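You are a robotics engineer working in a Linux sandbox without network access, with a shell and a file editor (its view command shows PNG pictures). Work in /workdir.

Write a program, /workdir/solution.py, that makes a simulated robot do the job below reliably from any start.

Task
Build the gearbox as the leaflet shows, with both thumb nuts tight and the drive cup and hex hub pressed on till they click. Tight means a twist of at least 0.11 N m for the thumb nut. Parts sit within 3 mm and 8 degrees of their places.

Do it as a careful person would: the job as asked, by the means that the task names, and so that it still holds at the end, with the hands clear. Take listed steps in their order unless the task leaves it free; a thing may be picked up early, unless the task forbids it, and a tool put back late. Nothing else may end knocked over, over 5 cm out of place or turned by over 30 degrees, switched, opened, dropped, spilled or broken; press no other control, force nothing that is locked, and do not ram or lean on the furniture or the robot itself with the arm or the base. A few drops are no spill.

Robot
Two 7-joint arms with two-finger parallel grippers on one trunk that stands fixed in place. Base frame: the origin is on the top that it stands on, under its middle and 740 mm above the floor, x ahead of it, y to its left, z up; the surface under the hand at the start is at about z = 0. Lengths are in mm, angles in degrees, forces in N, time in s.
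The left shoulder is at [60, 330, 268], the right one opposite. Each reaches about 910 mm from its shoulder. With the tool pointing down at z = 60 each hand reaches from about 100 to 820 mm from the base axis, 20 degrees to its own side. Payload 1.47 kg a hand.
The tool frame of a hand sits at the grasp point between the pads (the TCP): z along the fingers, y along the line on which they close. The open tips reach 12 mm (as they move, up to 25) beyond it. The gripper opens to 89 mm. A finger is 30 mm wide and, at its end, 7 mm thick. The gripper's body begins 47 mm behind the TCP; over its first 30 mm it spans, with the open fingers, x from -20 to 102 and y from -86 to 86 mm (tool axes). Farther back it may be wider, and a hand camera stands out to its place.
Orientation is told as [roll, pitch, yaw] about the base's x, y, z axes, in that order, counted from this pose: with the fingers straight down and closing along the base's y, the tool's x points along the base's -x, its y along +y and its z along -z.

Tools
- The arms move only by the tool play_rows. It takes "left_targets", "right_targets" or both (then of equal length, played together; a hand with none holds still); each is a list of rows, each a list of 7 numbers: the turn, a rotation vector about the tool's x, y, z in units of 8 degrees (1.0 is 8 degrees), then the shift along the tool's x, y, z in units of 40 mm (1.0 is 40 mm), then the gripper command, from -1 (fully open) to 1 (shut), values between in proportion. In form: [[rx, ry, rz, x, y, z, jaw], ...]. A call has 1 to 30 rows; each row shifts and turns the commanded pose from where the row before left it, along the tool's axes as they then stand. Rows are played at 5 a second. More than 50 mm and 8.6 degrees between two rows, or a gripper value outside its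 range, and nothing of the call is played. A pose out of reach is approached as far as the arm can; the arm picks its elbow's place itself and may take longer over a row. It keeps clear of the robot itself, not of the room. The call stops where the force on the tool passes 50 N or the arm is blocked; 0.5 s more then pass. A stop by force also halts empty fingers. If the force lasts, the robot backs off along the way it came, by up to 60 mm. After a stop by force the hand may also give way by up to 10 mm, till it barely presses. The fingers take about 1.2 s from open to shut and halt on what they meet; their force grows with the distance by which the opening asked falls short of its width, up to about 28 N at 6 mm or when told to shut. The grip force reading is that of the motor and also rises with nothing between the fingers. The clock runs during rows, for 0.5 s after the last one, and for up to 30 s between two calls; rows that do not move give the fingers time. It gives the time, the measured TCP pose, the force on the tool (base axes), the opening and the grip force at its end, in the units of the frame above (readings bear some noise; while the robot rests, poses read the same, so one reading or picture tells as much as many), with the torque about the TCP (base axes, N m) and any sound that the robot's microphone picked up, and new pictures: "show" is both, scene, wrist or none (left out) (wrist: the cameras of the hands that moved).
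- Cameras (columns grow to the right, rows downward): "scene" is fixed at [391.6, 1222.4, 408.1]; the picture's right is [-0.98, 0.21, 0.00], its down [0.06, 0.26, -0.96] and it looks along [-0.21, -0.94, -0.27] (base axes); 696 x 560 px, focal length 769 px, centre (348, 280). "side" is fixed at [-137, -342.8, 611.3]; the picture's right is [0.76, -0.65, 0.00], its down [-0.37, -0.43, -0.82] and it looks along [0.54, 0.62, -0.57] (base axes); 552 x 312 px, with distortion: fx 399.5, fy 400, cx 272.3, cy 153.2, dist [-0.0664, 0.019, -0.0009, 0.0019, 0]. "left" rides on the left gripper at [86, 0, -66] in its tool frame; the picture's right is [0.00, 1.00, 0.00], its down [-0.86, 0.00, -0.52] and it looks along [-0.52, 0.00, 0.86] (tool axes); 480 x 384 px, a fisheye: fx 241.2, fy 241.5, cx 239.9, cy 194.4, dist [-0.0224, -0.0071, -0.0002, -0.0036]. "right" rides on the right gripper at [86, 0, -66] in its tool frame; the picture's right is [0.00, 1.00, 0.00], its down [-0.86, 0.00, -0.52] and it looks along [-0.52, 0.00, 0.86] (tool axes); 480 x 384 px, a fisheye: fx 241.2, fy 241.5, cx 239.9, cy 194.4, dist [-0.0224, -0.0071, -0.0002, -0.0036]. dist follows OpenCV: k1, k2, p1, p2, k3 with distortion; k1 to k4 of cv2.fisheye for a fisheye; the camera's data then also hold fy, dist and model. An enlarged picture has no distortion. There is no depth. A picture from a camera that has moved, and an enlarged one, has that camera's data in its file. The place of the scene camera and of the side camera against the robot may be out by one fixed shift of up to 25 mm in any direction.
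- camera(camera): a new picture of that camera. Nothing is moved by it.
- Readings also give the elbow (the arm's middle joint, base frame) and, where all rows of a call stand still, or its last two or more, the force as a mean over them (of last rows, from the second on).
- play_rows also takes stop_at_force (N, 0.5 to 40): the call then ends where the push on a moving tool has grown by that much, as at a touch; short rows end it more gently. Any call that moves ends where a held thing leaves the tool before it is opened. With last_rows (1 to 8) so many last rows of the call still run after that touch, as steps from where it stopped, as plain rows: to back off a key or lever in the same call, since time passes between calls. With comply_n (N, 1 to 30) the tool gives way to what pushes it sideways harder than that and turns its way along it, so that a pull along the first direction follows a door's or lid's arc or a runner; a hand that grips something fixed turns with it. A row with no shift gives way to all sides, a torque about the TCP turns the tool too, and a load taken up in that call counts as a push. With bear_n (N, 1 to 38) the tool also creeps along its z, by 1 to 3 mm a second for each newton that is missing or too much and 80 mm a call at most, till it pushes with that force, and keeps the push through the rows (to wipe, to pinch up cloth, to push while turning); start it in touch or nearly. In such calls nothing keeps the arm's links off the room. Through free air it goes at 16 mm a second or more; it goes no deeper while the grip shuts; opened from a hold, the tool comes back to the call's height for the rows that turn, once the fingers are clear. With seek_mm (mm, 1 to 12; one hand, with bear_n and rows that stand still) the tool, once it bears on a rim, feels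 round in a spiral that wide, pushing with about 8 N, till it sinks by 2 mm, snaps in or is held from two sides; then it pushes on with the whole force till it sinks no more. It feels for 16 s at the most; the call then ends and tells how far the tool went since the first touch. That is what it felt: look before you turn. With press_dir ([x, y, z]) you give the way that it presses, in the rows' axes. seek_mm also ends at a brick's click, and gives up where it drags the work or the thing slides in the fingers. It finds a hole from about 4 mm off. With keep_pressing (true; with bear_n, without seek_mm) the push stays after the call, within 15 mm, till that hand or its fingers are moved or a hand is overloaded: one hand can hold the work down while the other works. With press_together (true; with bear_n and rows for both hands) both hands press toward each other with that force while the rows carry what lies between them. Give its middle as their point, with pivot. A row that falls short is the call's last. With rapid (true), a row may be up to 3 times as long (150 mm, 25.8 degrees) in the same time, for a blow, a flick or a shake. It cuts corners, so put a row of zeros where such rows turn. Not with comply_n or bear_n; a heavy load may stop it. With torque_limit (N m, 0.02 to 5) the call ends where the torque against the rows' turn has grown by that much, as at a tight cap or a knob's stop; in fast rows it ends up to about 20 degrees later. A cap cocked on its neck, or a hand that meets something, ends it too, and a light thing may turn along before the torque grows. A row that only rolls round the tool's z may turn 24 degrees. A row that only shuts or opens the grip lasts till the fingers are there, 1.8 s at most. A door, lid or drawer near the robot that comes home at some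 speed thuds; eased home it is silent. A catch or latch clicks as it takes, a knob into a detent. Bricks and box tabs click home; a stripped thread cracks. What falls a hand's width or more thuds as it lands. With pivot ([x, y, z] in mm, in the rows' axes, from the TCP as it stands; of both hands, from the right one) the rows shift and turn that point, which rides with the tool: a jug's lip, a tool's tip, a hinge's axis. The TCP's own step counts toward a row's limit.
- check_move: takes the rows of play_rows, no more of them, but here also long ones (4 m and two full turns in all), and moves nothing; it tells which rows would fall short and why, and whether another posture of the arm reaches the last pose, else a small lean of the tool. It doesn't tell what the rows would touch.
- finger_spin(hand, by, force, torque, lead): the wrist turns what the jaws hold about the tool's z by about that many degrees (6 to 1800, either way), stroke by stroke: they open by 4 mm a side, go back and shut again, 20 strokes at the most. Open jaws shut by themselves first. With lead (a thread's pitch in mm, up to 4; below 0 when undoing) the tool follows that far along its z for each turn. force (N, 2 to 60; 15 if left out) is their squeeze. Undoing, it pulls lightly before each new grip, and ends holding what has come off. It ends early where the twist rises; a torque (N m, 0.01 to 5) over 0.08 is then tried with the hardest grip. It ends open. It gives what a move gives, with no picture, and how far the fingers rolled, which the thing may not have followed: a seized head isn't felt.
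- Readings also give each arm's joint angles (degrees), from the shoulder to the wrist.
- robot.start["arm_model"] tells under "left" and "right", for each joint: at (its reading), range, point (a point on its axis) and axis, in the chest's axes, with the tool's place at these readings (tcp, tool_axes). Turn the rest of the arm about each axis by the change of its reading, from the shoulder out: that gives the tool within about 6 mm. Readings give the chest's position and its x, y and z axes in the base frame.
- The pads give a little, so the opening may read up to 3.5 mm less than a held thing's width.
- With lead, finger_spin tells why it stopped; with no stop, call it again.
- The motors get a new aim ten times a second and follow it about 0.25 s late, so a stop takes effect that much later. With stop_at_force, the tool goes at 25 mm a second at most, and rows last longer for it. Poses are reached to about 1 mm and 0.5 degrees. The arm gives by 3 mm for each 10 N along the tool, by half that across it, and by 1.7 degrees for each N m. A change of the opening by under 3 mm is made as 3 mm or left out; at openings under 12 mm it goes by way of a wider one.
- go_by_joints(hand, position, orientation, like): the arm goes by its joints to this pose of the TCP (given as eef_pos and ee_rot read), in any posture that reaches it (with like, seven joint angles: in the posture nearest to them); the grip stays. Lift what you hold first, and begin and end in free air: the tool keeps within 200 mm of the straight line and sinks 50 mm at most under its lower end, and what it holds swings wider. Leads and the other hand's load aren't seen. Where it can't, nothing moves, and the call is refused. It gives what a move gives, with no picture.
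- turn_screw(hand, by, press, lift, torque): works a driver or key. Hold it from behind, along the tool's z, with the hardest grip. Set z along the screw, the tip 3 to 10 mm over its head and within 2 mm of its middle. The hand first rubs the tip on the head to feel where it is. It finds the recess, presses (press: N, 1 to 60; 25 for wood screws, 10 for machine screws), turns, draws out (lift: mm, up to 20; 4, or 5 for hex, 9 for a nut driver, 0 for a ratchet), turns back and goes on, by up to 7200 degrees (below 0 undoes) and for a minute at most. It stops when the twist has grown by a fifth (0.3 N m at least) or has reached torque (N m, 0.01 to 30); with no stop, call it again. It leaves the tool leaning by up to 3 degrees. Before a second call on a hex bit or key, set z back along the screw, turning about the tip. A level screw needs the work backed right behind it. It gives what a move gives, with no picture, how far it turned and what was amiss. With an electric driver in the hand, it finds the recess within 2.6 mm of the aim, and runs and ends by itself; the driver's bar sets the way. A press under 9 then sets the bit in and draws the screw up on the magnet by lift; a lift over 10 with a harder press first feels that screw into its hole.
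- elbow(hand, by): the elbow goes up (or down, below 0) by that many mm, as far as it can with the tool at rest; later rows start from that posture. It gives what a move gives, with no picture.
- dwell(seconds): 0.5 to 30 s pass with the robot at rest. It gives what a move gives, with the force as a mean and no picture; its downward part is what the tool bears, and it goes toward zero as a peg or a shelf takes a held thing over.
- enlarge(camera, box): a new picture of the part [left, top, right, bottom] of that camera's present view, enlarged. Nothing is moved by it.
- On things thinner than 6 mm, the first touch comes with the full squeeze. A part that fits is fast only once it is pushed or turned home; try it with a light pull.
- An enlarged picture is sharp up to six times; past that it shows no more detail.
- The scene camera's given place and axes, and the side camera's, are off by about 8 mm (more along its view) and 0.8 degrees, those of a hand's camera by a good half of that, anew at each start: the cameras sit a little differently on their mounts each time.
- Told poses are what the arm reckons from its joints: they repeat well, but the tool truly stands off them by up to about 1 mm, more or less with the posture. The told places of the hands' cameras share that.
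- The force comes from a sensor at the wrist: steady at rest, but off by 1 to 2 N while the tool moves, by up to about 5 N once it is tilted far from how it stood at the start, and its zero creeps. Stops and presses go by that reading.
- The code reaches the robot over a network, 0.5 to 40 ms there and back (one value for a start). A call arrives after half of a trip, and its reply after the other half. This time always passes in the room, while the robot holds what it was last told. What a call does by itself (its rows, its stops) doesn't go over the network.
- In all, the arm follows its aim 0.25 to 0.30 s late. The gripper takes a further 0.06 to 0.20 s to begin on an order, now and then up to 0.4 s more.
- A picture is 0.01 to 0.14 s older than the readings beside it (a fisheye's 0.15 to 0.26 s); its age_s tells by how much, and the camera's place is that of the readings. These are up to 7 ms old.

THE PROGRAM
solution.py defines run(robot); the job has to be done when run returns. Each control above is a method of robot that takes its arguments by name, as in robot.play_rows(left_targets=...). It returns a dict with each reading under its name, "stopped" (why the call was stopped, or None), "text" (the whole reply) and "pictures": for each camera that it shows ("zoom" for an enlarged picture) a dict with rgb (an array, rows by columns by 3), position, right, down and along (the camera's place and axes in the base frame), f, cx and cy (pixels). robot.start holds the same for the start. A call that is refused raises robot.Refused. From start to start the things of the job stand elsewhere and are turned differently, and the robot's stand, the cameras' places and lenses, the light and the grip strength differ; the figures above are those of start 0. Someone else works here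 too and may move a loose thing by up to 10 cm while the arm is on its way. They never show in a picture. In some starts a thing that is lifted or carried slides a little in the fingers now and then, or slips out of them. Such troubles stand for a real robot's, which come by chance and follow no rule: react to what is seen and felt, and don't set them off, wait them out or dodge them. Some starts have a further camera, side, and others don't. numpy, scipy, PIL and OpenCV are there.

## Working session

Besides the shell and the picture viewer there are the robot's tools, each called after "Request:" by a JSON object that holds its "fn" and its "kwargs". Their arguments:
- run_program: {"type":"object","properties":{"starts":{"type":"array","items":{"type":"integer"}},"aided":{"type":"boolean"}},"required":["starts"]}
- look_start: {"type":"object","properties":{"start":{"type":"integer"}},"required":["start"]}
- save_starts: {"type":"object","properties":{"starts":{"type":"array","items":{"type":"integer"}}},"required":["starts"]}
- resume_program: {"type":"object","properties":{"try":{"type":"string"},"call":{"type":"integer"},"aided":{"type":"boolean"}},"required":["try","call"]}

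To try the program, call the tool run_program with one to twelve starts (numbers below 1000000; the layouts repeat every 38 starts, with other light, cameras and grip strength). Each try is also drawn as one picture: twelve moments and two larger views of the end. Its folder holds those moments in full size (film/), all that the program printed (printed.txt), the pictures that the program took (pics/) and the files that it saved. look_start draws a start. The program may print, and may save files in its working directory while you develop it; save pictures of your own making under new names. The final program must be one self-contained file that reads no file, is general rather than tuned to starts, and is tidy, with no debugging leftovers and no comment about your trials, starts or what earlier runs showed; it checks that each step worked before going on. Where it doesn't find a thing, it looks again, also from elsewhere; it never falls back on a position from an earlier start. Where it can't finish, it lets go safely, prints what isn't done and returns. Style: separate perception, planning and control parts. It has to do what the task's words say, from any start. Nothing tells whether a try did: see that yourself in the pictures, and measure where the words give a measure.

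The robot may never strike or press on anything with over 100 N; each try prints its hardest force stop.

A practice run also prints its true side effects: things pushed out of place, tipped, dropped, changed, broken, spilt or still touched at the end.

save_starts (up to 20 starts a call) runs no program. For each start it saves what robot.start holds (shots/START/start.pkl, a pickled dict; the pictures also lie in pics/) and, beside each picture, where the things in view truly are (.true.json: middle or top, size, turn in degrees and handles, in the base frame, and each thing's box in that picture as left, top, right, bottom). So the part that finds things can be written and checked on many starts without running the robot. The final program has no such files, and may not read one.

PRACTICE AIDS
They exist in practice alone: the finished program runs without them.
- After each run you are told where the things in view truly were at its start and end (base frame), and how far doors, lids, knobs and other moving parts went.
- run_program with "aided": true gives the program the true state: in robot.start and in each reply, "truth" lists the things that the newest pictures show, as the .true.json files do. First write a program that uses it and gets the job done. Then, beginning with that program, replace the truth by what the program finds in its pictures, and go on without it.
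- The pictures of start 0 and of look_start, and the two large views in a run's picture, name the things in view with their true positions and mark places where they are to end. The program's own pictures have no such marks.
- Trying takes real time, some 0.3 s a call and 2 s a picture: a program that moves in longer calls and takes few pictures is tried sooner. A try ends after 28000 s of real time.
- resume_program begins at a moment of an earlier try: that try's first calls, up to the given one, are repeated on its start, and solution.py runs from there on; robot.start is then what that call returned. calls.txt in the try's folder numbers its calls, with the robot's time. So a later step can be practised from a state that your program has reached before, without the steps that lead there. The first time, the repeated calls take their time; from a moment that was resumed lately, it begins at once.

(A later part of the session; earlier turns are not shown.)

```bash
cd /workdir && cat src/40_plan.py
```

```text
# ======================================================================================
# Planning: holds, postures and routes
# ======================================================================================

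LIFT = 75.0
MOST_TILT = 61.0
DROPS = (0.0, 5.0, 11.0)
CORNERS = (0, -12, 12)
NUT_GRIP_HEIGHT, NUT_OPENING = 56.0, 22.0
NO_POSES = np.empty((0, 4, 4))
SPINS = np.array([turn("z", angle) for angle in range(0, 360, 15)])


@dataclass(frozen=True, eq=False)
class Hold:
    """How a part lies in the hand: the tool's pose in the part's frame, and the width gripped."""
    tool: np.ndarray
    width: float
    cost: float = 0.0


@dataclass(eq=False)
class Posture:
    tool: np.ndarray
    joints: np.ndarray


@dataclass(eq=False)
class Stop:
    """Where a hand works on a part, with the posture above from which it comes down."""
    hand: str
    at: Posture
    above: Posture
    opening: float
    cost: float


@dataclass(eq=False)
class Transfer:
    thing: Thing
    hold: Hold
    take: Stop
    cost: float


@dataclass(eq=False)
class Tightening:
    """One hand holds the gearbox; the other rolls through an arc, starting at its stop."""
    holder: Stop
    width: float
    spinner: Stop
    arc: float
    cost: float


def other_hand(hand):
    return HANDS[hand == HANDS[0]]


def pad_pose(width, tilt, corner, yaw=0.0):
    """The tool's pose when a point near the end of its pads lies at the origin."""
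    return leaning(yaw, tilt) @ shift(-corner, 0, 4 - tip_reach(width))


@cache
def holds_of(kind):
    """The ways to grip a part firmly, without a finger or the hand's body running into it."""
    holds = []
    tilts = range(-165, 181, 15) if kind.round else range(-60, 61, 15)
    for section, tilt, corner in itertools.product(kind.sections, tilts, CORNERS):
        axis = upright_line((section.x, 0), section.foot, section.top, 0.25)[:, :3]
        for (rank, height), yaw in itertools.product(enumerate(section.heights), section.yaws):
            tool = shift(section.x, 0, height) @ pad_pose(section.width, tilt, corner, yaw)
            x, _, z = apply(inverse(tool), axis).T
            within = tip_reach(section.width) - z
            touch = 0.25 * np.sum((np.abs(x) <= PAD_HALF_WIDTH) & (within >= 0) & (within <= PAD_LENGTH))
            if touch >= 3.5:
                on_edge = corner != 0 and abs(wrap(tilt, 180)) < 30
                holds.append(Hold(tool, section.width, section.cost + 0.25 * rank + on_edge + 2 / touch))
    if kind in (CUP, HUB):
        length = kind.shape.hull[:, 2].max()
        holds += [Hold(shift(z=length / 2) @ turn("y", 90) @ pad_pose(length, tilt, corner, yaw), length, 1.5)
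                  for tilt, corner, yaw in itertools.product(range(-60, 31, 15), CORNERS, (90, 270))]
    return [hold for hold in holds
            if (kind.plain.gap(hand_balls(hold.width).at(hold.tool).centres) - hand_balls(hold.width).radii).min() > -0.7]


def turns_of(kind, where):
    """The poses that a part at this pose cannot be told from, as far as gripping it goes."""
    if not kind.round:
        return where[None]
    axis = where[:3, 2]
    if abs(axis[2]) > 0.98:
        level = np.diag([1.0, np.sign(axis[2]), np.sign(axis[2])])
        return pose(where[:3, 3], turn_onto(level[2], axis) @ level) @ SPINS
    across = unit(np.cross(UP, axis))
    return pose(where[:3, 3], np.column_stack([np.cross(across, axis), across, axis])) @ SPINS[[0, 12]]


def leans_of(tools):
    return np.degrees(np.arccos(np.clip(-tools[:, 2, 2], -1, 1)))


def lean_cost(leans):
    return (leans / 45) ** 2 + np.clip((leans - 5) / 25, 0, 0.4)


def ranked_holds(kind, starts, goals):
    """The holds with which the tool stays upright enough at both ends, each with its least cost."""
    ranked = []
    for hold in holds_of(kind):
        leans = np.array([leans_of(poses @ hold.tool).min(initial=180) for poses in (starts, goals)])
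        if leans.max() <= MOST_TILT:
            ranked.append((hold.cost + lean_cost(leans).sum(), hold))
    return sorted(ranked, key=lambda entry: entry[0])


def leeway(balls, obstacles):
    """For each placing of the balls: how many margins they keep from the top and each obstacle."""
    gaps = [balls.centres[..., 2]]
    for obstacle in obstacles:
        gaps.append(obstacle.gap(balls.centres, balls.radii + 12 * balls.margins))
    return np.array([((gap - balls.radii) / balls.margins).min(axis=-1) for gap in gaps])


def crowding(leeways):
    """The cost of coming this near to things; infinite where a margin is not kept."""
    return np.where(leeways.min(axis=0) >= 1, np.sum(1 / np.clip(leeways, 1, 12) - 1 / 12, axis=0), np.inf)


def effort(joints, goal):
    return float(np.abs((goal - joints) * (1, 1, 1, 1, 0.6, 0.6, 0.4)).max()) / 150


def cheapest(options):
    return min(options, key=lambda option: option.cost, default=None)


class Planner:
    """Finds postures and routes that keep the arms clear of the bench's things and of each other."""

    def __init__(self, arms, bench):
        self.arms, self.bench = arms, bench
        self.shunned = {hand: [] for hand in HANDS}
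        self.hands = list(HANDS)

    # ---- the room ----

    def fixtures(self):
        return self.bench.furniture() + self.bench.unknown() + [arm.kinematics.stand for arm in self.arms.values()]

    def obstacles(self, hand, without=None):
        """What is in this hand's way once the other is parked."""
        other = other_hand(hand)
        parked = self.parking(other)
        return (self.fixtures() + self.bench.loose(without)
                + [self.arms[other].kinematics.body(parked.joints, parked.tool, OPEN)])

    def arm_leeway(self, hand, joints, balls, obstacles):
        """The leeway of the forearm, and that of the hand's balls from their own upper arm."""
        kinematics = self.arms[hand].kinematics
        upper, fore = kinematics.links(joints)
        apart = np.linalg.norm(balls.centres[:, :, None] - upper.centres[:, None], axis=3)
        own = (apart - LINK_RADIUS - balls.radii[:, None]).min(axis=(1, 2)) / 5
        return np.vstack([leeway(fore, [each for each in obstacles if each is not kinematics.stand]), own])

    def postures(self, hand, tools, balls, obstacles, seeds=None):
        """The joint angles for these tool poses, and their costs."""
        kinematics = self.arms[hand].kinematics
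        joints, solved = kinematics.solve(tools, seeds)
        placed = balls.at(tools)
        cost = (crowding(leeway(placed, obstacles)) + crowding(self.arm_leeway(hand, joints, placed, obstacles))
                + 8 / (np.abs(kinematics.slack(joints)) + 10) + np.maximum(20 - np.abs(joints[:, 5]), 0) / 10
                + np.minimum(np.abs(joints[:, 2]) / 5, 2)
                + np.maximum(np.abs(joints[:, 0]) - 65, 0) / 10)
        for tool in self.shunned[hand]:
            cost += 3.0 * (np.abs(tools - tool)[:, :3] < (0.4, 0.4, 0.4, 25)).all(axis=(1, 2))
        return joints, np.where(solved, cost, np.inf)

    def shun(self, hand, posture):
        """Makes later plans avoid a posture at which something went wrong."""
        self.shunned[hand].append(posture.tool)

    def parking(self, hand):
        """A posture high up and to the arm's own side, where it is out of the other's way."""
        shoulder = self.arms[hand].kinematics.shoulder
        tools = np.array([shift(*shoulder[:2], 350) @ turn("z", bearing * np.sign(shoulder[1])) @ shift(330) @ leaning(180)
                          for bearing in (60, 40, 20, 0, -15)])
        joints, cost = self.postures(hand, tools, hand_balls(OPEN), self.fixtures())
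        best = np.argmax(np.r_[np.isfinite(cost[:-1]), True])
        return Posture(tools[best], joints[best])

    # ---- looking ----

    def overview(self, hand):
        """A posture from which the camera sees the bench in front of its arm, up to the leaflets."""
        kinematics = self.arms[hand].kinematics
        side = np.sign(kinematics.shoulder[1])
        kit = self.bench.heart(self.bench.base)[1] * side if self.bench.base else 290
        tool = shift(400, side * np.clip(kit, 60, 290), 370) @ leaning(180)
        return Posture(tool, kinematics.solve(tool[None])[0][0])

    def base_distance(self, hand):
        return distance(self.bench.base.pose[:2, 3], self.arms[hand].kinematics.shoulder[:2])

    def search_targets(self, near):
        """Points at which to look for a missing part, each with the distance to look from."""
        low, high = self.bench.span or (-300, 300)
        ys = np.linspace(low + 40, high - 40, int(max(high - low, 0) / 260) + 2)
        grid = [np.array([x, y, 0.0]) for x in (140, 400) for y in ys]
        if near is None:
            return [(point, reach) for reach in (400, 330, 440) for point in grid]
        grid.sort(key=lambda point: distance(point, near))
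        return [(near * (1, 1, 0), reach) for reach in (290, 230, 400)] + [(point, reach) for reach in (400, 330) for point in grid]

    def lookout(self, hands, target, reach, earlier=()):
        """A hand and a posture from which its camera sees the target, unlike the earlier eyes."""
        options = []
        for hand in hands:
            arm, obstacles = self.arms[hand], self.obstacles(hand)
            yaws, leans = np.array(list(itertools.product(range(0, 360, 20), (0, -20, 18)))).T
            back = pose(-apply(arm.mount, (0, 0, reach)))
            tools = np.array([pose(target) @ leaning(yaw, lean) @ back for yaw, lean in zip(yaws, leans)])
            joints, costs = self.postures(hand, tools, arm.balls(), obstacles)
            screens = self.bench.furniture() + [each.kinematics.stand for each in self.arms.values()] + obstacles[-1:]
            for k in np.flatnonzero(np.isfinite(costs)):
                eye = (tools[k] @ arm.mount)[:3, 3]
                novelty = min([angle_between(eye - target, other - target) for other in earlier] + [50])
                cost = costs[k] + abs(leans[k]) / 30 + effort(arm.joints, joints[k]) - novelty / 10
                if not in_the_way(screens, eye, target[None])[0]:
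                    options.append((cost, hand, Posture(tools[k], joints[k])))
        for _, hand, posture in sorted(options, key=lambda option: option[0])[:6]:
            if self.route(hand, posture, self.obstacles(hand)):
                return hand, posture
        return None, None

    def vantage(self, stop, aside=0.0):
        """A posture near the one above a stop, from which the camera sees the place past the load."""
        above = stop.above.tool
        back = pose(above[:3, 2] * (1, 1, 0) * LIFT / above[2, 2] * (above[2, 0] < -0.3))
        tools = np.array([back @ above @ shift(0, side) for side in (aside, -aside)])
        joints, cost = self.postures(stop.hand, tools, self.arms[stop.hand].balls(), self.obstacles(stop.hand),
                                     [stop.above.joints] * 2)
        best = cost.argmin()
        return Posture(tools[best], joints[best]) if np.isfinite(cost[best]) else stop.above

    # ---- taking and leaving parts ----

    def stops(self, hand, tools, width, opening, obstacles):
        """Those of these tool poses that the hand can come straight down to."""
        balls = hand_balls(opening, width)
        tools = tools[leans_of(tools) <= MOST_TILT]
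        for lift in (0, 7, 16, 30, 50):
            if len(tools):
                tools = tools[leeway(balls.at(shift(z=lift) @ tools), obstacles).min(axis=0) >= 1]
        if not len(tools):
            return []
        raised = shift(z=LIFT) @ tools
        joints, cost = self.postures(hand, tools, balls, obstacles)
        above, cost_above = self.postures(hand, raised, balls, obstacles, joints)
        cost += 0.3 * cost_above + lean_cost(leans_of(tools)) + 2 * np.maximum(-tools[:, 2, 0] - 0.5, 0)
        return [Stop(hand, Posture(tools[k], joints[k]), Posture(raised[k], above[k]), opening, cost[k])
                for k in np.flatnonzero(np.isfinite(cost) & (np.abs(above - joints) < (70, 40, 70, 40, 40, 40, 40)).all(axis=1))]

    def takes(self, hand, thing, hold):
        tools, obstacles = turns_of(thing.kind, thing.pose) @ hold.tool, self.obstacles(hand)
        return (self.stops(hand, tools, hold.width, hold.width + 12, obstacles)
                or [replace(stop, cost=stop.cost + 0.5)
                    for stop in self.stops(hand, tools, hold.width, hold.width + 7, obstacles)])

    def leaves(self, hand, hold, goals, without=None):
        return self.stops(hand, goals @ hold.tool, hold.width, max(hold.width + 7, 16), self.obstacles(hand, without))

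    def nearest(self, stops):
        """The best of these stops, counting the way there."""
        return min(stops, default=None, key=lambda stop: stop.cost + effort(self.arms[stop.hand].joints, stop.above.joints))

    def transfer(self, thing, goals):
        """The best way to take a thing such that the same hand can leave it at one of these poses."""
        options, enough = [], np.inf
        for least, hold in ranked_holds(self.bench.model(thing.kind), turns_of(thing.kind, thing.pose), goals):
            if least > enough:
                break
            for hand in self.hands:
                takes = self.takes(hand, thing, hold)
                leaves = self.leaves(hand, hold, goals, thing) if takes else []
                for take in takes if leaves else ():
                    onward = min(leave.cost + effort(take.above.joints, leave.above.joints) for leave in leaves)
                    cost = hold.cost + take.cost + effort(self.arms[hand].joints, take.above.joints) + onward
                    options.append(Transfer(thing, hold, take, cost))
                    enough = min(enough, max(least + 0.3, cost - 3.0))
        return cheapest(options)

    def way_to(self, goals, things):
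        """How to take one of these things toward these poses, in one go or by way of a rest."""
        base = self.bench.base.pose[:3, 3]
        things = sorted(things, key=lambda thing: distance(thing.pose[:3, 3], base))
        transfers = itertools.chain(
            (self.transfer(thing, goals) for thing in things),
            (self.transfer(thing, rests) for thing in things
             for rests in self.stages(self.bench.model(thing.kind), goals, thing)))
        if transfer := next(filter(None, transfers), None):
            return transfer
        raise Failed(f"neither hand can get at the {things[0].kind.name}")

    def way_down(self, hand, load, goals):
        """Where to set a load down on its way to these poses."""
        stages = self.stages(load.model, goals)
        if load.kind is BASE:
            stages = itertools.chain([goals], stages)
        if stop := next(filter(None, (self.nearest(self.leaves(hand, load.hold, rests)) for rests in stages)), None):
            return stop
        raise Failed(f"there is no room to set the {load.kind.name} down")

    def stages(self, kind, goals, thing=None):
        """Sets of poses in which to set a part down on its way to the goals; the better sets come first."""
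        tilts = sorted(tilt for tilt in kind.rests if not thing or tilt < tilt_of(thing.pose) + 30)
        rests = [self.rests(kind, tilt, thing) for tilt in tilts]
        for poses in itertools.chain((self.handy(kind, each, goals, thing) for each in rests), rests):
            yield from (shift(z=drop) @ poses for drop in DROPS if len(poses))

    def handy(self, kind, rests, goals, thing):
        """Those of these resting poses from which one grip brings a part to one of the goals."""
        poses = []
        for (_, hold), hand in itertools.product(ranked_holds(kind, rests, goals), self.hands):
            if len(poses) < 12 and self.leaves(hand, hold, goals, thing):
                stops = self.stops(hand, rests @ hold.tool, hold.width, hold.width + 12, self.obstacles(hand, thing))
                poses += [turns_of(kind, stop.at.tool @ inverse(hold.tool))
                          for stop in sorted(stops, key=lambda stop: stop.cost)[:6]]
        return np.vstack(poses + [NO_POSES])

    def pressing(self, seat):
        """The stop at which shut fingertips stand on a cap that is pressed home."""
        top = self.bench.base.pose @ seat.pose(CAP_PRESSED + seat.kind.shape.hull[:, 2].max())
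        tools = pose(top[:3, 3]) @ SPINS @ leaning(0) @ shift(z=-tip_reach(0))
        stop = self.nearest([stop for hand in HANDS
                             for stop in self.stops(hand, tools, 0, 0, self.obstacles(hand, self.bench.base))])
        if not stop:
            raise Failed(f"neither hand can press on the {seat.name}")
        return stop

    def seat_goals(self, seat):
        return turns_of(seat.kind, self.bench.base.pose @ seat.pose(seat.enough + 1))

    def free_spots(self, without=None):
        """Points of the bench that both hands reach, and how much room there is round each."""
        spots = np.array([(x, y, 0.0) for x in range(160, 480, 20) for y in range(-300, 301, 20)])
        away = np.array([np.linalg.norm((spots - arm.kinematics.shoulder)[:, :2], axis=1) for arm in self.arms.values()])
        spots = spots[(away.min(axis=0) > 250) & (away.max(axis=0) < 660)]
        room = np.min([each.gap(spots + 5 * UP, np.inf) for each in self.fixtures() + self.bench.loose(without)], axis=0)
        return spots, room

    def rests(self, kind, tilt, without=None):
        """Poses at a few roomy spots in which a part can be set down at this tilt."""
        spots, room = self.free_spots(without)
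        worth = np.minimum(room, kind.shape.size + 70) - np.abs(spots[:, 1]) / 10
        worth[room < kind.shape.size + 8] = -np.inf
        goals = []
        for _ in range(3):
            spot = spots[worth.argmax()]
            if np.isfinite(worth.max()):
                yaws = range(0, 360, 30) if tilt % 180 or not kind.round else (0,)
                goals += [turns_of(kind, kind.resting(tilt, yaw, spot)) for yaw in yaws]
            worth[np.linalg.norm(spots - spot, axis=1) < 70] = -np.inf
        return np.vstack(goals + [NO_POSES])

    # ---- the thumb nuts ----

    def tightening(self, seat, base, built):
        """How to hold the gearbox at this pose by its other end, and turn the nut of this seat."""
        far = next(other for other in NUTS if other is not seat)
        height, width = (NUT_SEATED + 9, 17.3) if far in built else (NUT_SEATED + 6, 4.9)
        grips = np.array([base @ far.pose(height) @ spin @ pad_pose(width, tilt, -12)
                          for spin in SPINS for tilt in (-60, -50, -35)])
        shut = Stack([(BASE.shape, np.zeros(3), True)]
                     + [(other.kind.plain, other.pose()[:3, 3], True) for other in GEARS + [LID]])
        room = self.fixtures() + self.bench.loose(self.bench.base)
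        options = []
        for spinner in HANDS:
            circle = self.circle(spinner, pose((base @ seat.pose(NUT_GRIP_HEIGHT))[:3, 3]), room)
            if circle:
                holders = self.stops(other_hand(spinner), grips, width, width + 14, room + [Obstacle(shut, base)])
                for holder in sorted(holders, key=lambda stop: stop.cost)[:24]:
                    options += self.free_arc(circle, holder, width)
        for option in sorted(options, key=lambda option: option.cost)[:12]:
            hand, around = option.spinner.hand, room + [Obstacle(shut, base), self.body_at(option.holder)]
            if self.route(hand, option.spinner.above, around, self.parking(hand)):
                return option
        return None

    def body_at(self, stop):
        return self.arms[stop.hand].kinematics.body(stop.at.joints, stop.at.tool, stop.opening)

    def circle(self, hand, centre, obstacles):
        """The stops round a nut, in the order of tightening, over the range of the last joint."""
        tools = np.array([centre @ pad_pose(NUT_OPENING, 0, 0, yaw) for yaw in range(0, 360, 12)])
        stops = [stop for stop in self.stops(hand, tools, NUT_OPENING, NUT_OPENING, obstacles) if abs(stop.at.joints[6]) < 160]
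        return sorted(stops, key=lambda stop: stop.at.joints[6] * self.arms[hand].kinematics.sense)

    def free_arc(self, circle, holder, width):
        """The longest run of stops in the circle that keeps clear of the holding arm, if any will do."""
        hand, other = circle[0].hand, [self.body_at(holder)]
        free = np.ones(len(circle), bool)
        for postures in zip(*((stop.at, stop.above) for stop in circle)):
            balls = hand_balls(NUT_OPENING).at(np.array([posture.tool for posture in postures]))
            joints = np.array([posture.joints for posture in postures])
            free &= np.vstack([leeway(balls, other), self.arm_leeway(hand, joints, balls, other)]).min(axis=0) >= 1
        rolls = np.array([stop.at.joints[6] for stop in circle])[free]
        runs = np.split(np.flatnonzero(free), np.flatnonzero(np.abs(np.diff(rolls)) > 13) + 1)
        run = max(runs, key=len)
        run = run[max(0, len(run) - 23) // 2:][:23]
        if len(run) < 10:
            return []
        first = circle[run[0]]
        return [Tightening(holder, width, first, 12.0 * (len(run) - 1), holder.cost + first.cost + 60 / len(run))]

    def can_tighten(self, base):
        return all(self.tightening(seat, base, NUTS[:k]) for k, seat in enumerate(NUTS))

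    def better_places(self):
        """A few free poses for the base at which both hands can work on both nuts."""
        spots, _ = self.free_spots()
        poses = np.array([pose(spot) @ spin for spot in spots for spin in SPINS[:12:2]])
        inner = Balls(np.array([(x, 0, 5.0) for x, _ in LOBES]), np.array(LOBES)[:, 1], None).at(poses)
        room = np.min([(each.gap(inner.centres, 90) - inner.radii).min(axis=1)
                       for each in self.fixtures() + self.bench.loose(self.bench.base)], axis=0)
        worth = np.minimum(room, 35) - np.abs(poses[:, 1, 3]) / 8 - np.abs(poses[:, 0, 3] - 300) / 10
        roomy = (poses[k] for k in np.argsort(-worth)[:60] if room[k] > 12)
        places = list(itertools.islice(filter(self.can_tighten, roomy), 3))
        if not places:
            raise Failed("there is no free place for the base that both hands reach")
        return np.array(places + [place @ SPINS[12] for place in places])

    # ---- routes ----

    def route(self, hand, goal, obstacles=None, start=None):
        """Postures through which the arm can swing to the goal with what it holds, if there are any.

        From a given start, only the plain routes are tried.
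        """
        arm, plain = self.arms[hand], start is not None
        start = start or Posture(arm.tool, arm.joints)
        obstacles = obstacles or self.fixtures() + self.bench.loose() + [self.arms[other_hand(hand)].body()]
        ends = self.route_leeway(hand, np.array([start.joints, goal.joints]), obstacles).min(axis=1)
        ends = np.where(ends > 1, 0.7 * ends, 1.3 * np.minimum(ends, 0) - 1)

        @cache
        def room(a, b):
            least = self.route_leeway(hand, between(a.joints, b.joints), obstacles).min(axis=1)
            return least[least < ends].min(initial=np.inf)

        first, last = self.raised(hand, start), self.raised(hand, goal)
        middles = self.waypoints(hand, start.joints, goal.joints)
        routes = ([[]] + [[via] for via in first + last] + [list(vias) for vias in zip(first, last)]
                  + [[via] for via in middles] + [[a, via, b] for a, b in zip(first, last) for via in middles])
        detours = ([a, via, b] for via in self.detours(hand, start.joints, goal.joints, obstacles)
                   for a, b in ((start, goal), (first[0], last[0])))
        for wanted, tried in ((3, routes[:10]), (1, routes[:10] if plain else itertools.chain(routes, detours))):
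            for vias in tried:
                if all(room(a, b) >= wanted for a, b in itertools.pairwise([start, *vias, goal])):
                    return [via for via in vias if via is not start and via is not goal] + [goal]
        return None

    def route_leeway(self, hand, joints, obstacles):
        arm = self.arms[hand]
        balls = arm.balls().at(arm.kinematics.forward(joints)[0])
        balls = Balls(balls.centres, balls.radii, np.maximum(balls.margins, 3))
        return np.vstack([leeway(balls, obstacles), self.arm_leeway(hand, joints, balls, obstacles)])

    def raised(self, hand, posture):
        """Postures higher up than this one, the higher ones also nearer to the middle of the reach."""
        kinematics = self.arms[hand].kinematics
        outward = (posture.tool[:3, 3] - kinematics.shoulder) * (1, 1, 0)
        back = unit(outward) * np.clip(400 - np.linalg.norm(outward), -80, 80)
        tools = np.array([pose(share * back + lift * UP) @ posture.tool for share, lift in ((0, 50), (0.5, 110), (1, 200))])
        joints, solved = kinematics.solve(tools, [posture.joints] * len(tools))
        return [Posture(tools[k], joints[k]) if solved[k] else posture for k in range(len(tools))]

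    def waypoints(self, hand, start, goal):
        """Upright postures over the bench through which to go round things."""
        kinematics = self.arms[hand].kinematics
        tools = np.array([shift(*kinematics.shoulder[:2], height) @ turn("z", bearing) @ shift(radius) @ leaning(180)
                          for radius, height in ((400, 200), (330, 330))
                          for bearing in ((start[0] + goal[0]) / 2 * kinematics.sense, 0)])
        upright, _ = kinematics.solve(tools)
        joints = np.vstack([np.c_[upright[:, :6], np.full(len(upright), roll)] for roll in (goal[6], start[6], 0)])
        return [Posture(*each) for each in zip(kinematics.forward(joints)[0], joints)]

    def detours(self, hand, start, goal, obstacles):
        """Roomy postures scattered round the way from one posture to another."""
        kinematics, random = self.arms[hand].kinematics, np.random.default_rng(0)
        joints = start + random.random((400, 1)) * (goal - start) + random.normal(size=(400, 7)) * (25, 15, 5, 15, 5, 15, 60)
        joints = joints[kinematics.slack(joints) > 0]
        joints = joints[self.route_leeway(hand, joints, obstacles).min(axis=0) > 3][:50]
        yield from (Posture(*each) for each in zip(kinematics.forward(joints)[0], joints))


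def between(start, goal):
    """Joint angles at close steps from one posture to another."""
    steps = np.abs((goal - start) / (1.5, 1.5, 1.5, 1.5, 3, 3, 6)).max()
    return np.linspace(start, goal, int(steps) + 2)
```

```bash
cd /workdir && cat src/27_bench.py src/30_eyes.py src/50_arm.py
```

```text
@dataclass(eq=False)
class Thing:
    """A loose thing on the bench."""
    kind: Kind
    pose: np.ndarray


class Bench:
    """What is known of the bench: the loose things, the leaflets, and what is built on the base."""

    def __init__(self):
        self.things, self.leaflets = [], []
        self.built = {}
        self.assembly = BASE
        self.span = None

    @property
    def base(self):
        return next(iter(self.all(BASE)), None)

    def all(self, kind):
        return [thing for thing in self.things if thing.kind is kind]

    def model(self, kind):
        """The kind as it now looks: the base bears what is built on it."""
        return self.assembly if kind is BASE else kind

    def heart(self, thing):
        return apply(thing.pose, self.model(thing.kind).heart)

    def missing(self, kind):
        return kind.count - len(self.all(kind)) - sum(seat.kind is kind for seat in self.built)

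    def build(self, seat, height):
        """Notes the height of the foot of the part in this seat, or with None that it is empty."""
        self.built = {other: z for other, z in {**self.built, seat: height}.items() if z is not None}
        stack = self.stack()
        self.assembly = replace(BASE, shape=stack, plain=stack, colour=(COVER if LID in self.built else BASE).colour)

    def adopt(self, seat):
        """Notes a loose part as built in if it already stands in this seat, and tells whether one does."""
        for thing in self.all(seat.kind):
            found = inverse(self.base.pose @ seat.pose(0)) @ thing.pose
            if np.hypot(*found[:2, 3]) < 2 and seat.home - 2 < found[2, 3] < seat.highest and tilt_of(found) < 6:
                self.things.remove(thing)
                self.build(seat, seat.home)
                return True
        return False

    def stack(self, without=None):
        """The shape of the base with the parts on it; those that can lean or turn are not drawn."""
        left_out = [without] + LOWER_BEARINGS * (LID in self.built)
        return Stack([(BASE.shape, np.zeros(3), True)]
                     + [(seat.kind.plain, seat.pose(z)[:3, 3], seat.kind in (BEARING, COVER))
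                        for seat, z in self.built.items() if seat not in left_out])

    def note_span(self):
        """Notes the stretch of the bench that the kit takes up."""
        ys = [self.heart(thing)[1] for thing in self.things] + list(self.span or ())
        self.span = (min(ys), max(ys))

    def supports(self, kind, eye, point):
        """The heights on which a part that is seen along this line may rest."""
        if kind is BASE or not kind.sections:
            return [0.0]
        heights, floor = {0.0, RACK_SHOULDER * (kind is BEARING)}, 0.0
        for thing in self.things:
            if not thing.kind.round and thing.kind is not kind and tilt_of(thing.pose) < 5:
                for solid in self.model(thing.kind).plain.solids:
                    inset = solid.inset(apply(inverse(thing.pose), on_ray(eye, point, solid.top + 5)))
                    if solid.radius > 5.5 and inset > -6:
                        heights.add(solid.top)
                        floor = max(floor, solid.top * (inset > 10))
        heights = {height for height in heights if height >= floor}
        for seat in SEATS if self.base else ():
            place = (self.base.pose @ seat.pose())[:3, 3]
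            if seat.kind is kind and distance(on_ray(eye, point, seat.home + kind.heart[2]), place) < 12 + kind.heart[2]:
                heights.add(seat.home)
        return sorted(heights, reverse=True)

    def is_known(self, kind, where):
        """Whether a part of this kind is already noted at this pose."""
        poses = [thing.pose for thing in self.all(kind)]
        if self.base:
            poses += [self.base.pose @ seat.pose(z) for seat, z in self.built.items() if seat.kind is kind]
        return any(distance(apply(other, kind.heart), apply(where, kind.heart)) < kind.shape.size for other in poses)

    def loose(self, without=None):
        return [Obstacle(self.model(thing.kind).plain, thing.pose, 0.0 if thing.kind is BASE else 1.0)
                for thing in self.things if thing is not without]

    def furniture(self):
        return [Obstacle(LEAFLET, leaflet, 6.0) for leaflet in self.leaflets] + TRUNK

    def unknown(self):
        """The room that the hands keep out of, since no picture has shown it to be empty."""
        far = 1500.0
        low, high = self.span or ((self.heart(self.base)[1] + way * 60 for way in (-1, 1)) if self.base else (0, 0))
        blocks = [((-far, high + 110, 0), (far, far, 145)), ((-far, -far, 0), (far, low - 160, 145)),
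                  ((-far, -far, 0), (far, min(-455, low - 450), far)), ((735, -far, 0), (far, far, far))]
        if not self.span:
            blocks.append(((-far, -far, 0), (far, far, 70 if self.base else 145)))
        if not self.leaflets:
            blocks.append(((425, -far, 0), (far, far, 280)))
        return [Obstacle(Block(*corners)) for corners in blocks]


SURE = 0.4
RESTING = Doubt((4, 4, 0.7), (1, 1, 6))
ROUGH = Doubt((5, 5, 4), (1.5, 1.5, 6))
ASKEW = Doubt((5, 5, 5), (10, 10, 10))


def in_the_way(obstacles, eye, points):
    """For each point, whether any of these obstacles stands between it and the eye."""
    along = np.linspace(45, np.linalg.norm(points - eye, axis=1) - 10, 80, axis=1)
    samples = eye + unit(points - eye)[:, None] * along[..., None]
    return np.any([(obstacle.gap(samples, 3) < 3).any(axis=1) for obstacle in obstacles], axis=0)


def guesses_along(kind, eye, point, support, attitudes):
    """Poses in which a part rests at this height, with its heart on the line from the eye to a point."""
    guesses = []
    for tilt, yaw in attitudes:
        resting = kind.resting(tilt, yaw, support * UP)
        heart = apply(resting, kind.heart)
        guesses.append(pose(on_ray(eye, point, heart[2]) - heart) @ resting)
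    return guesses


def same_spin(kind, found, guess):
    """The found pose, of a round part turned about its axis to be most like the guess."""
    if not kind.round:
        return found
    return pose(found[:3, 3], turn_onto(guess[:3, 2], found[:3, 2]) @ guess[:3, :3])


def likeliest(kind, seen, guess, eye):
    """The pose of a part in the fingers, from where it is seen and where it was gripped.

    A picture tells the distance of a small part poorly, and a part slides down rather than aside.
    """
    middle = apply(guess, kind.shape.middle)
    offset, ray = apply(seen, kind.shape.middle) - middle, unit(middle - eye)
    slide = (0.3 + np.linalg.norm(offset) / 10) ** 2 * np.eye(3) + 3.0 ** 2 * np.outer(UP, UP)
    blur = 0.3 ** 2 * np.eye(3) + 1.5 ** 2 * np.outer(ray, ray)
    return pose(slide @ np.linalg.solve(slide + blur, offset) - offset) @ seen


def camera_correction(sightings):
    """How a camera sits off its told place, from views of one thing that stands level on the bench.

    Each sighting is the told pose of the camera, and the thing's pose in the camera's frame.
    """
    seen = sightings[0][0] @ sightings[0][1]
    level = shift(*seen[:2, 3]) @ turn("z", heading(seen[:3, 0]))

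    def misses(x):
        thing = level @ nudge(x[6:])
        return np.concatenate(
            [six_of(inverse(thing) @ told @ nudge(x[:6]) @ local) / (0.25, 0.25, 0.6, 0.4, 0.4, 0.15)
             for told, local in sightings] + [x / (4, 4, 7, 0.35, 0.35, 0.35, 99, 99, 0.4, 0.1, 0.1, 99)])

    best = least_squares(misses, np.zeros(12))
    return nudge(best.x[:6]), level @ nudge(best.x[6:]), float(np.abs(best.fun).max())


class Eyes:
    """The cameras on the hands. What they see is noted on the bench."""

    def __init__(self, robot, arms, bench):
        self.robot, self.arms, self.bench = robot, arms, bench
        self.corrections = {}

    def view(self, hand, picture):
        return View(picture, self.corrections.get(hand, np.eye(4)))

    def wide(self, hand):
        return self.view(hand, self.robot.camera(camera=hand)["pictures"][hand])

    def close(self, hand, point, radius):
        """An enlarged view of what lies within this radius of a point."""
        arm = self.arms[hand]
        local = apply(inverse(arm.tool @ arm.mount @ self.corrections.get(hand, np.eye(4))), point)
        middle, half = arm.lens.pixels(local), arm.lens.focal[0] * radius / np.linalg.norm(local)
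        if not arm.lens.inside(middle, -half / 2):
            raise Failed(f"the {hand} camera does not look that way")
        box = np.clip([middle - half, middle + half], 0, (arm.lens.width, arm.lens.height))
        return self.view(hand, self.robot.enlarge(camera=hand, box=box.ravel().tolist())["pictures"]["zoom"])

    def blockers(self, view, point, radius, but=None):
        """The fingers, and the known things that may hide part of what lies round this point."""
        shapes = [each for arm in self.arms.values() for each in arm.shapes()]
        shapes += [(self.bench.model(thing.kind).plain, thing.pose) for thing in self.bench.things if thing is not but]
        way = unit(point - view.eye)
        return [(shape, where) for shape, where in shapes
                if np.linalg.norm(np.cross(apply(where, shape.middle) - view.eye, way)) < shape.size + radius]

    def doubt(self, hand):
        return RESTING if hand in self.corrections else ROUGH

    # ---- finding things ----

    def find_leaflets(self, hand):
        view = self.wide(hand)
        for leaflet in Chart(view).leaflets():
            same = [distance(leaflet[:3, 3], other[:3, 3]) < LEAFLET_WIDTH / 2 for other in self.bench.leaflets]
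            if not any(same):
                self.bench.leaflets.append(leaflet)
            elif abs(leaflet[1, 3] - view.eye[1]) < 290:
                self.bench.leaflets[same.index(True)] = leaflet

    def search(self, hand, kinds, askew=False):
        """Looks from where the hand stands for what is missing of these kinds."""
        chart = Chart(self.wide(hand))
        for kind in kinds:
            for spot in self.open_spots(chart, kind)[:self.bench.missing(kind) + 3]:
                if self.bench.missing(kind):
                    alike = [other for other in KINDS if other.colour is kind.colour and self.bench.missing(other)]
                    thing = self.identify(hand, alike, on_ray(chart.eye, spot, 10.0), askew)
                    if thing and not self.bench.is_known(thing.kind, thing.pose):
                        self.bench.things.append(thing)

    def open_spots(self, chart, kind):
        """The chart's spots for this kind that are not accounted for by anything known."""
        spots = chart.spots(self.bench.model(kind)) if self.bench.missing(kind) else np.empty((0, 3))
        if self.bench.base or self.bench.span:
            low, high = self.bench.span or [self.bench.heart(self.bench.base)[1] + way * 350 for way in (-1, 1)]
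            spots = spots[(spots[:, 1] > low - 250) & (spots[:, 1] < high + 200)]
        known = [Obstacle(thing.kind.plain, thing.pose, -2.0) for thing in self.bench.things
                 if thing.kind.round or thing.kind.colour is kind.colour]
        known += [Obstacle(kind.plain, self.bench.base.pose @ seat.pose(z)) for seat, z in self.bench.built.items()
                  if seat.kind is kind and self.bench.base]
        robot = [each for arm in self.arms.values() for each in (arm.body(), arm.kinematics.stand)]
        spots = spots[:60]
        return spots[~in_the_way(known + robot + self.bench.furniture(), chart.eye, spots)] if len(spots) else spots

    def identify(self, hand, kinds, point, askew):
        """The thing of one of these kinds that shows near a point, if there is one."""
        size = max(self.bench.model(kind).shape.size for kind in kinds)
        reach = 18 + size / 5
        radius = max(62, 1.15 * size + reach)
        view = self.close(hand, point, radius)
        blockers = self.blockers(view, point, radius)
        fits = {}
        for kind in kinds:
            model = self.bench.model(kind)
            fit = self.fit_resting(hand, view, kind, point, reach, orientations(model, model.rests), blockers)
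            if fit.score < SURE and askew:
                fit = best_of([fit, self.fit_askew(view, kind, point, reach, blockers)])
            if fit.score > 0.7 * SURE:
                fit = best_of([fit, recognise(view, model, [fit.pose], reach / 2, self.doubt(hand), blockers)])
            fits[kind] = self.maybe_askew(view, model, fit, blockers)
        kind = max(kinds, key=lambda kind: fits[kind].score)
        return Thing(kind, fits[kind].pose) if fits[kind].score > SURE else None

    def fit_resting(self, hand, view, kind, point, reach, attitudes, blockers):
        model = self.bench.model(kind)
        if hand not in self.corrections and len(attitudes) < 10:
            supports = (-7.0, 0.0, 7.0)
        else:
            supports = self.bench.supports(kind, view.eye, point)
        return best_of([recognise(view, model, guesses_along(model, view.eye, point, support, attitudes),
                                  reach, self.doubt(hand), blockers) for support in supports])

    def fit_askew(self, view, kind, point, reach, blockers):
        model = self.bench.model(kind)
        attitudes = list(itertools.product(range(12, 180 if kind.round else 40, 15), range(0, 360, 18)))
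        return best_of([recognise(view, model, guesses_along(model, view.eye, point, support, attitudes),
                                  reach, ASKEW, blockers)
                        for support in self.bench.supports(kind, view.eye, point)[:2]])

    @staticmethod
    def maybe_askew(view, model, fit, blockers):
        """The fit, or one that is free to lean and to lie higher if that is clearly better."""
        if fit.score < 0.5 * SURE:
            return fit
        free = fit_shape(view, model.shape, fit.pose, ASKEW, blockers, model.round)
        return free if free.score > fit.score + 0.08 else fit

    # ---- measuring known things ----

    def measure(self, hand, thing):
        """Gives a close view of a known thing, and the best fit near its noted pose."""
        model, heart = self.bench.model(thing.kind), self.bench.heart(thing)
        radius = max(50, model.shape.size + 15)
        view = self.close(hand, heart, radius)
        blockers = self.blockers(view, heart, radius, thing)
        axis = thing.pose[:3, 2 if model.round else 0]
        tilt = min(model.rests, key=lambda rest: abs(rest - tilt_of(thing.pose)))
        attitudes = [(tilt, heading(axis) + off) for off in ((0, -5, 5) if tilt % 180 or not model.round else (0,))]
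        fit = self.fit_resting(hand, view, thing.kind, heart, 16 if thing.kind is BASE else 12, attitudes, blockers)
        if fit.score < SURE or abs(tilt - tilt_of(thing.pose)) > 4:
            fit = best_of([fit, recognise(view, model, [thing.pose], 12, ASKEW, blockers)])
        return view, self.maybe_askew(view, model, fit, blockers)

    def check(self, hand, thing):
        """Notes where a known thing now stands. If it has gone, looks round for it."""
        _, fit = self.measure(hand, thing)
        moved = distance(apply(fit.pose, self.bench.model(thing.kind).heart), self.bench.heart(thing))
        if fit.score > SURE and moved > 7:
            thing.pose = fit.pose
            _, fit = self.measure(hand, thing)
        if fit.score > SURE:
            thing.pose = fit.pose
            return
        self.bench.things.remove(thing)
        self.search(hand, [thing.kind])
        raise Lost(f"the {thing.kind.name} is not where it was", self.bench.heart(thing))

    def check_load(self, hand):
        """Gives the pose in which the part lies in the fingers, or None if it does not show there."""
        arm = self.arms[hand]
        model, hold = arm.load.model, arm.load.hold
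        guess = arm.tool @ inverse(hold.tool)
        view = self.close(hand, apply(guess, model.shape.middle), max(42, model.shape.size + 10))
        blockers = fingers(arm.tool, hold.width)
        pads = arm.tool @ shift(z=tip_reach(hold.width) - 6)
        doubt = Doubt((1.5, 1.5, 0.5), (0.7, 0.7, 3), arm.tool[:3, [2, 0, 1]])
        for swings, reach in (((0,), 4), (range(-36, 37, 6), 14)):
            guesses = [pads @ turn("y", swing) @ inverse(pads) @ guess for swing in swings]
            fit = recognise(view, model, guesses, reach, doubt, blockers)
            if fit.score > SURE + 0.1 * (len(swings) == 1):
                return likeliest(model, same_spin(model, fit.pose, guess), guess, view.eye)
        return None

    def seated_height(self, hand, seat):
        """The height at which the part that is noted in this seat stands there, or None if it doesn't."""
        base, noted = self.bench.base, self.bench.built[seat]
        guess = base.pose @ seat.pose(noted)
        middle = apply(guess, seat.kind.shape.middle)
        view = self.close(hand, middle, max(45, seat.kind.shape.size + 12))
        blockers = self.blockers(view, middle, 20, base) + [(self.bench.stack(without=seat), base.pose)]
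        sliding = Doubt((0.6, 0.6, 3), (1.5, 1.5, 3))
        fit = best_of([recognise(view, seat.kind, [shift(z=z) @ guess], 2.5, sliding, blockers) for z in (0, 2.5, -2.5)])
        found = inverse(base.pose) @ fit.pose
        centred = np.hypot(*(apply(found, seat.kind.heart) - apply(seat.pose(), seat.kind.heart))[:2]) < 2.0
        return found[2, 3] if fit.score > 0.8 * SURE and centred and tilt_of(found) < 6 else None

    # ---- the cameras' own places ----

    def sight_base(self, hand):
        """One sighting of the base: the view, the fitted pose, and what may hide a part of it."""
        view, fit = self.measure(hand, self.bench.base)
        return (view, fit.pose, self.blockers(view, fit.pose[:3, 3], 80, self.bench.base)) if fit.score > SURE else None

    def calibrate(self, hand, sightings):
        """Works out how the camera sits on its mount, and where the base stands."""
        views, poses, blockers = zip(*sightings)
        for _ in range(3):
            fits = [recognise(view, self.bench.assembly, [guess], 3, ROUGH, hiding)
                    for view, guess, hiding in zip(views, poses, blockers)]
            correction, base, miss = camera_correction([(view.told, inverse(view.pose) @ fit.pose)
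                                                        for view, fit in zip(views, fits)])
            poses = [base] * len(views)
            for view in views:
                view.pose = view.told @ correction
        if miss > 5:
            raise Lost("the views of the base do not agree", base[:3, 3])
        self.corrections[hand], self.bench.base.pose = correction, base


# ======================================================================================
# Control: the moves of one arm
# ======================================================================================

STILL = np.zeros(6)


@dataclass(eq=False)
class Load:
    """The part in a hand."""
    kind: Kind
    model: Kind
    hold: Hold


class Arm:
    """One arm with its last readings. Its aim is the pose that it was last told to take."""

    def __init__(self, robot, hand):
        self.robot, self.hand = robot, hand
        self.kinematics = Kinematics(robot.start["arm_model"][hand], np.array(robot.start["chest position"]))
        self.load, self.working, self.snaps = None, False, 0
        self.read(robot.start)
        self.aim, self.opening = self.tool, self.width
        self.lens = View(robot.camera(camera=hand)["pictures"][hand])
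        self.mount = inverse(self.tool) @ self.lens.told

    def read(self, reply):
        self.tool = tool_pose(reply[f"{self.hand}_eef_pos"], reply[f"{self.hand}_ee_rot"])
        self.joints = np.array(reply[f"{self.hand}_joint angles"], float)
        self.width = reply[f"{self.hand}_grip_width"]
        self.twist = reply[f"{self.hand}_ft_torque"][2]
        self.snaps += bool(re.search(r"heard:.*(snap|click)", reply["text"]))

    # ---- its shape ----

    @property
    def eye(self):
        return (self.tool @ self.mount)[:3, 3]

    def balls(self):
        """The hand with its load, in the tool's frame."""
        balls = hand_balls(round(self.width))
        if not self.load:
            return balls
        hull = self.load.model.plain.hull
        points = apply(inverse(self.load.hold.tool), hull[::len(hull) // 90 + 1])
        return balls + Balls(points, np.ones(len(points)), np.full(len(points), 2.0))

    def body(self):
        return self.kinematics.body(self.joints, self.tool, self.width)

    def shapes(self):
        """The fingers and the load, as shapes with their poses."""
        load = [(self.load.model.plain, self.tool @ inverse(self.load.hold.tool))] if self.load else []
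        return fingers(self.tool, self.width) + load

    # ---- calls ----

    def call(self, control, **arguments):
        """Makes one call, and tells whether the force or twist asked for ended it."""
        try:
            reply = control(**arguments)
        except self.robot.Refused as refusal:
            raise Failed(f"a move of the {self.hand} arm was refused: {refusal}") from None
        self.read(reply)
        stopped = reply["stopped"] or ""
        if stopped:
            self.aim = self.tool
        if self.load and ("left the tool" in stopped or not self.grips(self.load.hold.width)):
            name, self.load, self.aim = self.load.kind.name, None, self.tool
            raise Lost(f"the {name} left the fingers", self.tool[:3, 3] * (1, 1, 0))
        if stopped and "asked" not in stopped:
            raise Failed(stopped)
        return bool(stopped)

    def play(self, steps, **options):
        """Plays steps, each a shift and a rotation vector; tells whether a touch ended them."""
        jaw = float(np.clip(1 - 2 * self.opening / OPEN, -1, 1))
        for first in range(0, len(steps), 30):
            some = steps[first:first + 30]
            rows = [[*(step[3:] / 8).tolist(), *(step[:3] / 40).tolist(), jaw] for step in some]
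            if self.call(self.robot.play_rows, **{f"{self.hand}_targets": rows}, **options):
                return True
            self.aim = reduce(np.matmul, map(nudge, some), self.aim)
        return False

    def rest(self):
        self.call(self.robot.dwell, seconds=0.5)

    def grips(self, width):
        return width - 4.5 < self.width < width + 2.5

    def set_fingers(self, opening):
        """Opens the fingers to this width; at 0 they shut on what is between them."""
        if abs(opening - self.opening) > 1:
            self.opening = opening
            self.play([STILL])

    # ---- moves ----

    def move(self, *tools, step=40.0, settle=False, **options):
        """Goes straight from each of these poses to the next; tells whether a touch ended it."""
        steps = [each for start, goal in itertools.pairwise((self.aim, *tools)) for each in steps_to(start, goal, step)]
        touched = self.play(steps + [STILL] * 2 * settle, **options)
        if not touched and not is_near(self.tool, self.aim, 5, 3):
            self.aim = self.tool
            raise Failed(f"the {self.hand} arm fell short")
        return touched

    def follow(self, route):
        """Goes through these postures, and comes to rest at the last."""
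        for posture in route:
            if is_near(self.tool, posture.tool, 100, 20) and np.abs(posture.joints - self.joints).max() < 25:
                self.move(posture.tool, step=25)
            else:
                self.swing(posture)
        self.rest()

    def swing(self, posture):
        legs = int(np.abs(posture.joints - self.joints)[:4].max() / 80) + 1
        joints = np.linspace(self.joints, posture.joints, legs + 1)[1:]
        for like, tool in zip(joints, [*self.kinematics.forward(joints)[0][:-1], posture.tool]):
            self.call(self.robot.go_by_joints, hand=self.hand, position=tool[:3, 3].tolist(),
                      orientation=orientation_of(tool).tolist(), like=like.tolist())
            self.aim = tool

    def rise(self, height):
        self.move(shift(z=height) @ self.aim, step=20, settle=True)

    def roll(self, angle, step, lead=0.0, **options):
        """Turns the tool about its own axis, following a thread of this lead."""
        count = int(abs(angle) / step) + 1
        return self.play([np.array([0, 0, lead / 360, 0, 0, 1]) * angle / count] * count, **options)

    def bear(self, force):
        """Pushes along the tool with this force for a moment."""
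        self.play([STILL] * 8, bear_n=force)

    def let_up(self):
        """Rises out of a push, after which the aim may lie deeper than the tool got."""
        self.play([np.array([0, 0, -12.0, 0, 0, 0])] * 5 + [STILL] * 2)
        self.aim = self.tool


def steps_to(start, goal, step):
    """Equal steps along the straight way between two poses."""
    motion = six_of(inverse(start) @ goal)
    count = int(max(np.linalg.norm(motion[:3]) / step, np.linalg.norm(motion[3:]) / 7)) + 1
    poses = [nudge(motion * k / count) for k in range(count + 1)]
    return [six_of(inverse(a) @ b) for a, b in itertools.pairwise(poses)]


def is_near(a, b, length, angle):
    apart = six_of(inverse(a) @ b)
    return np.linalg.norm(apart[:3]) < length and np.linalg.norm(apart[3:]) < angle
```

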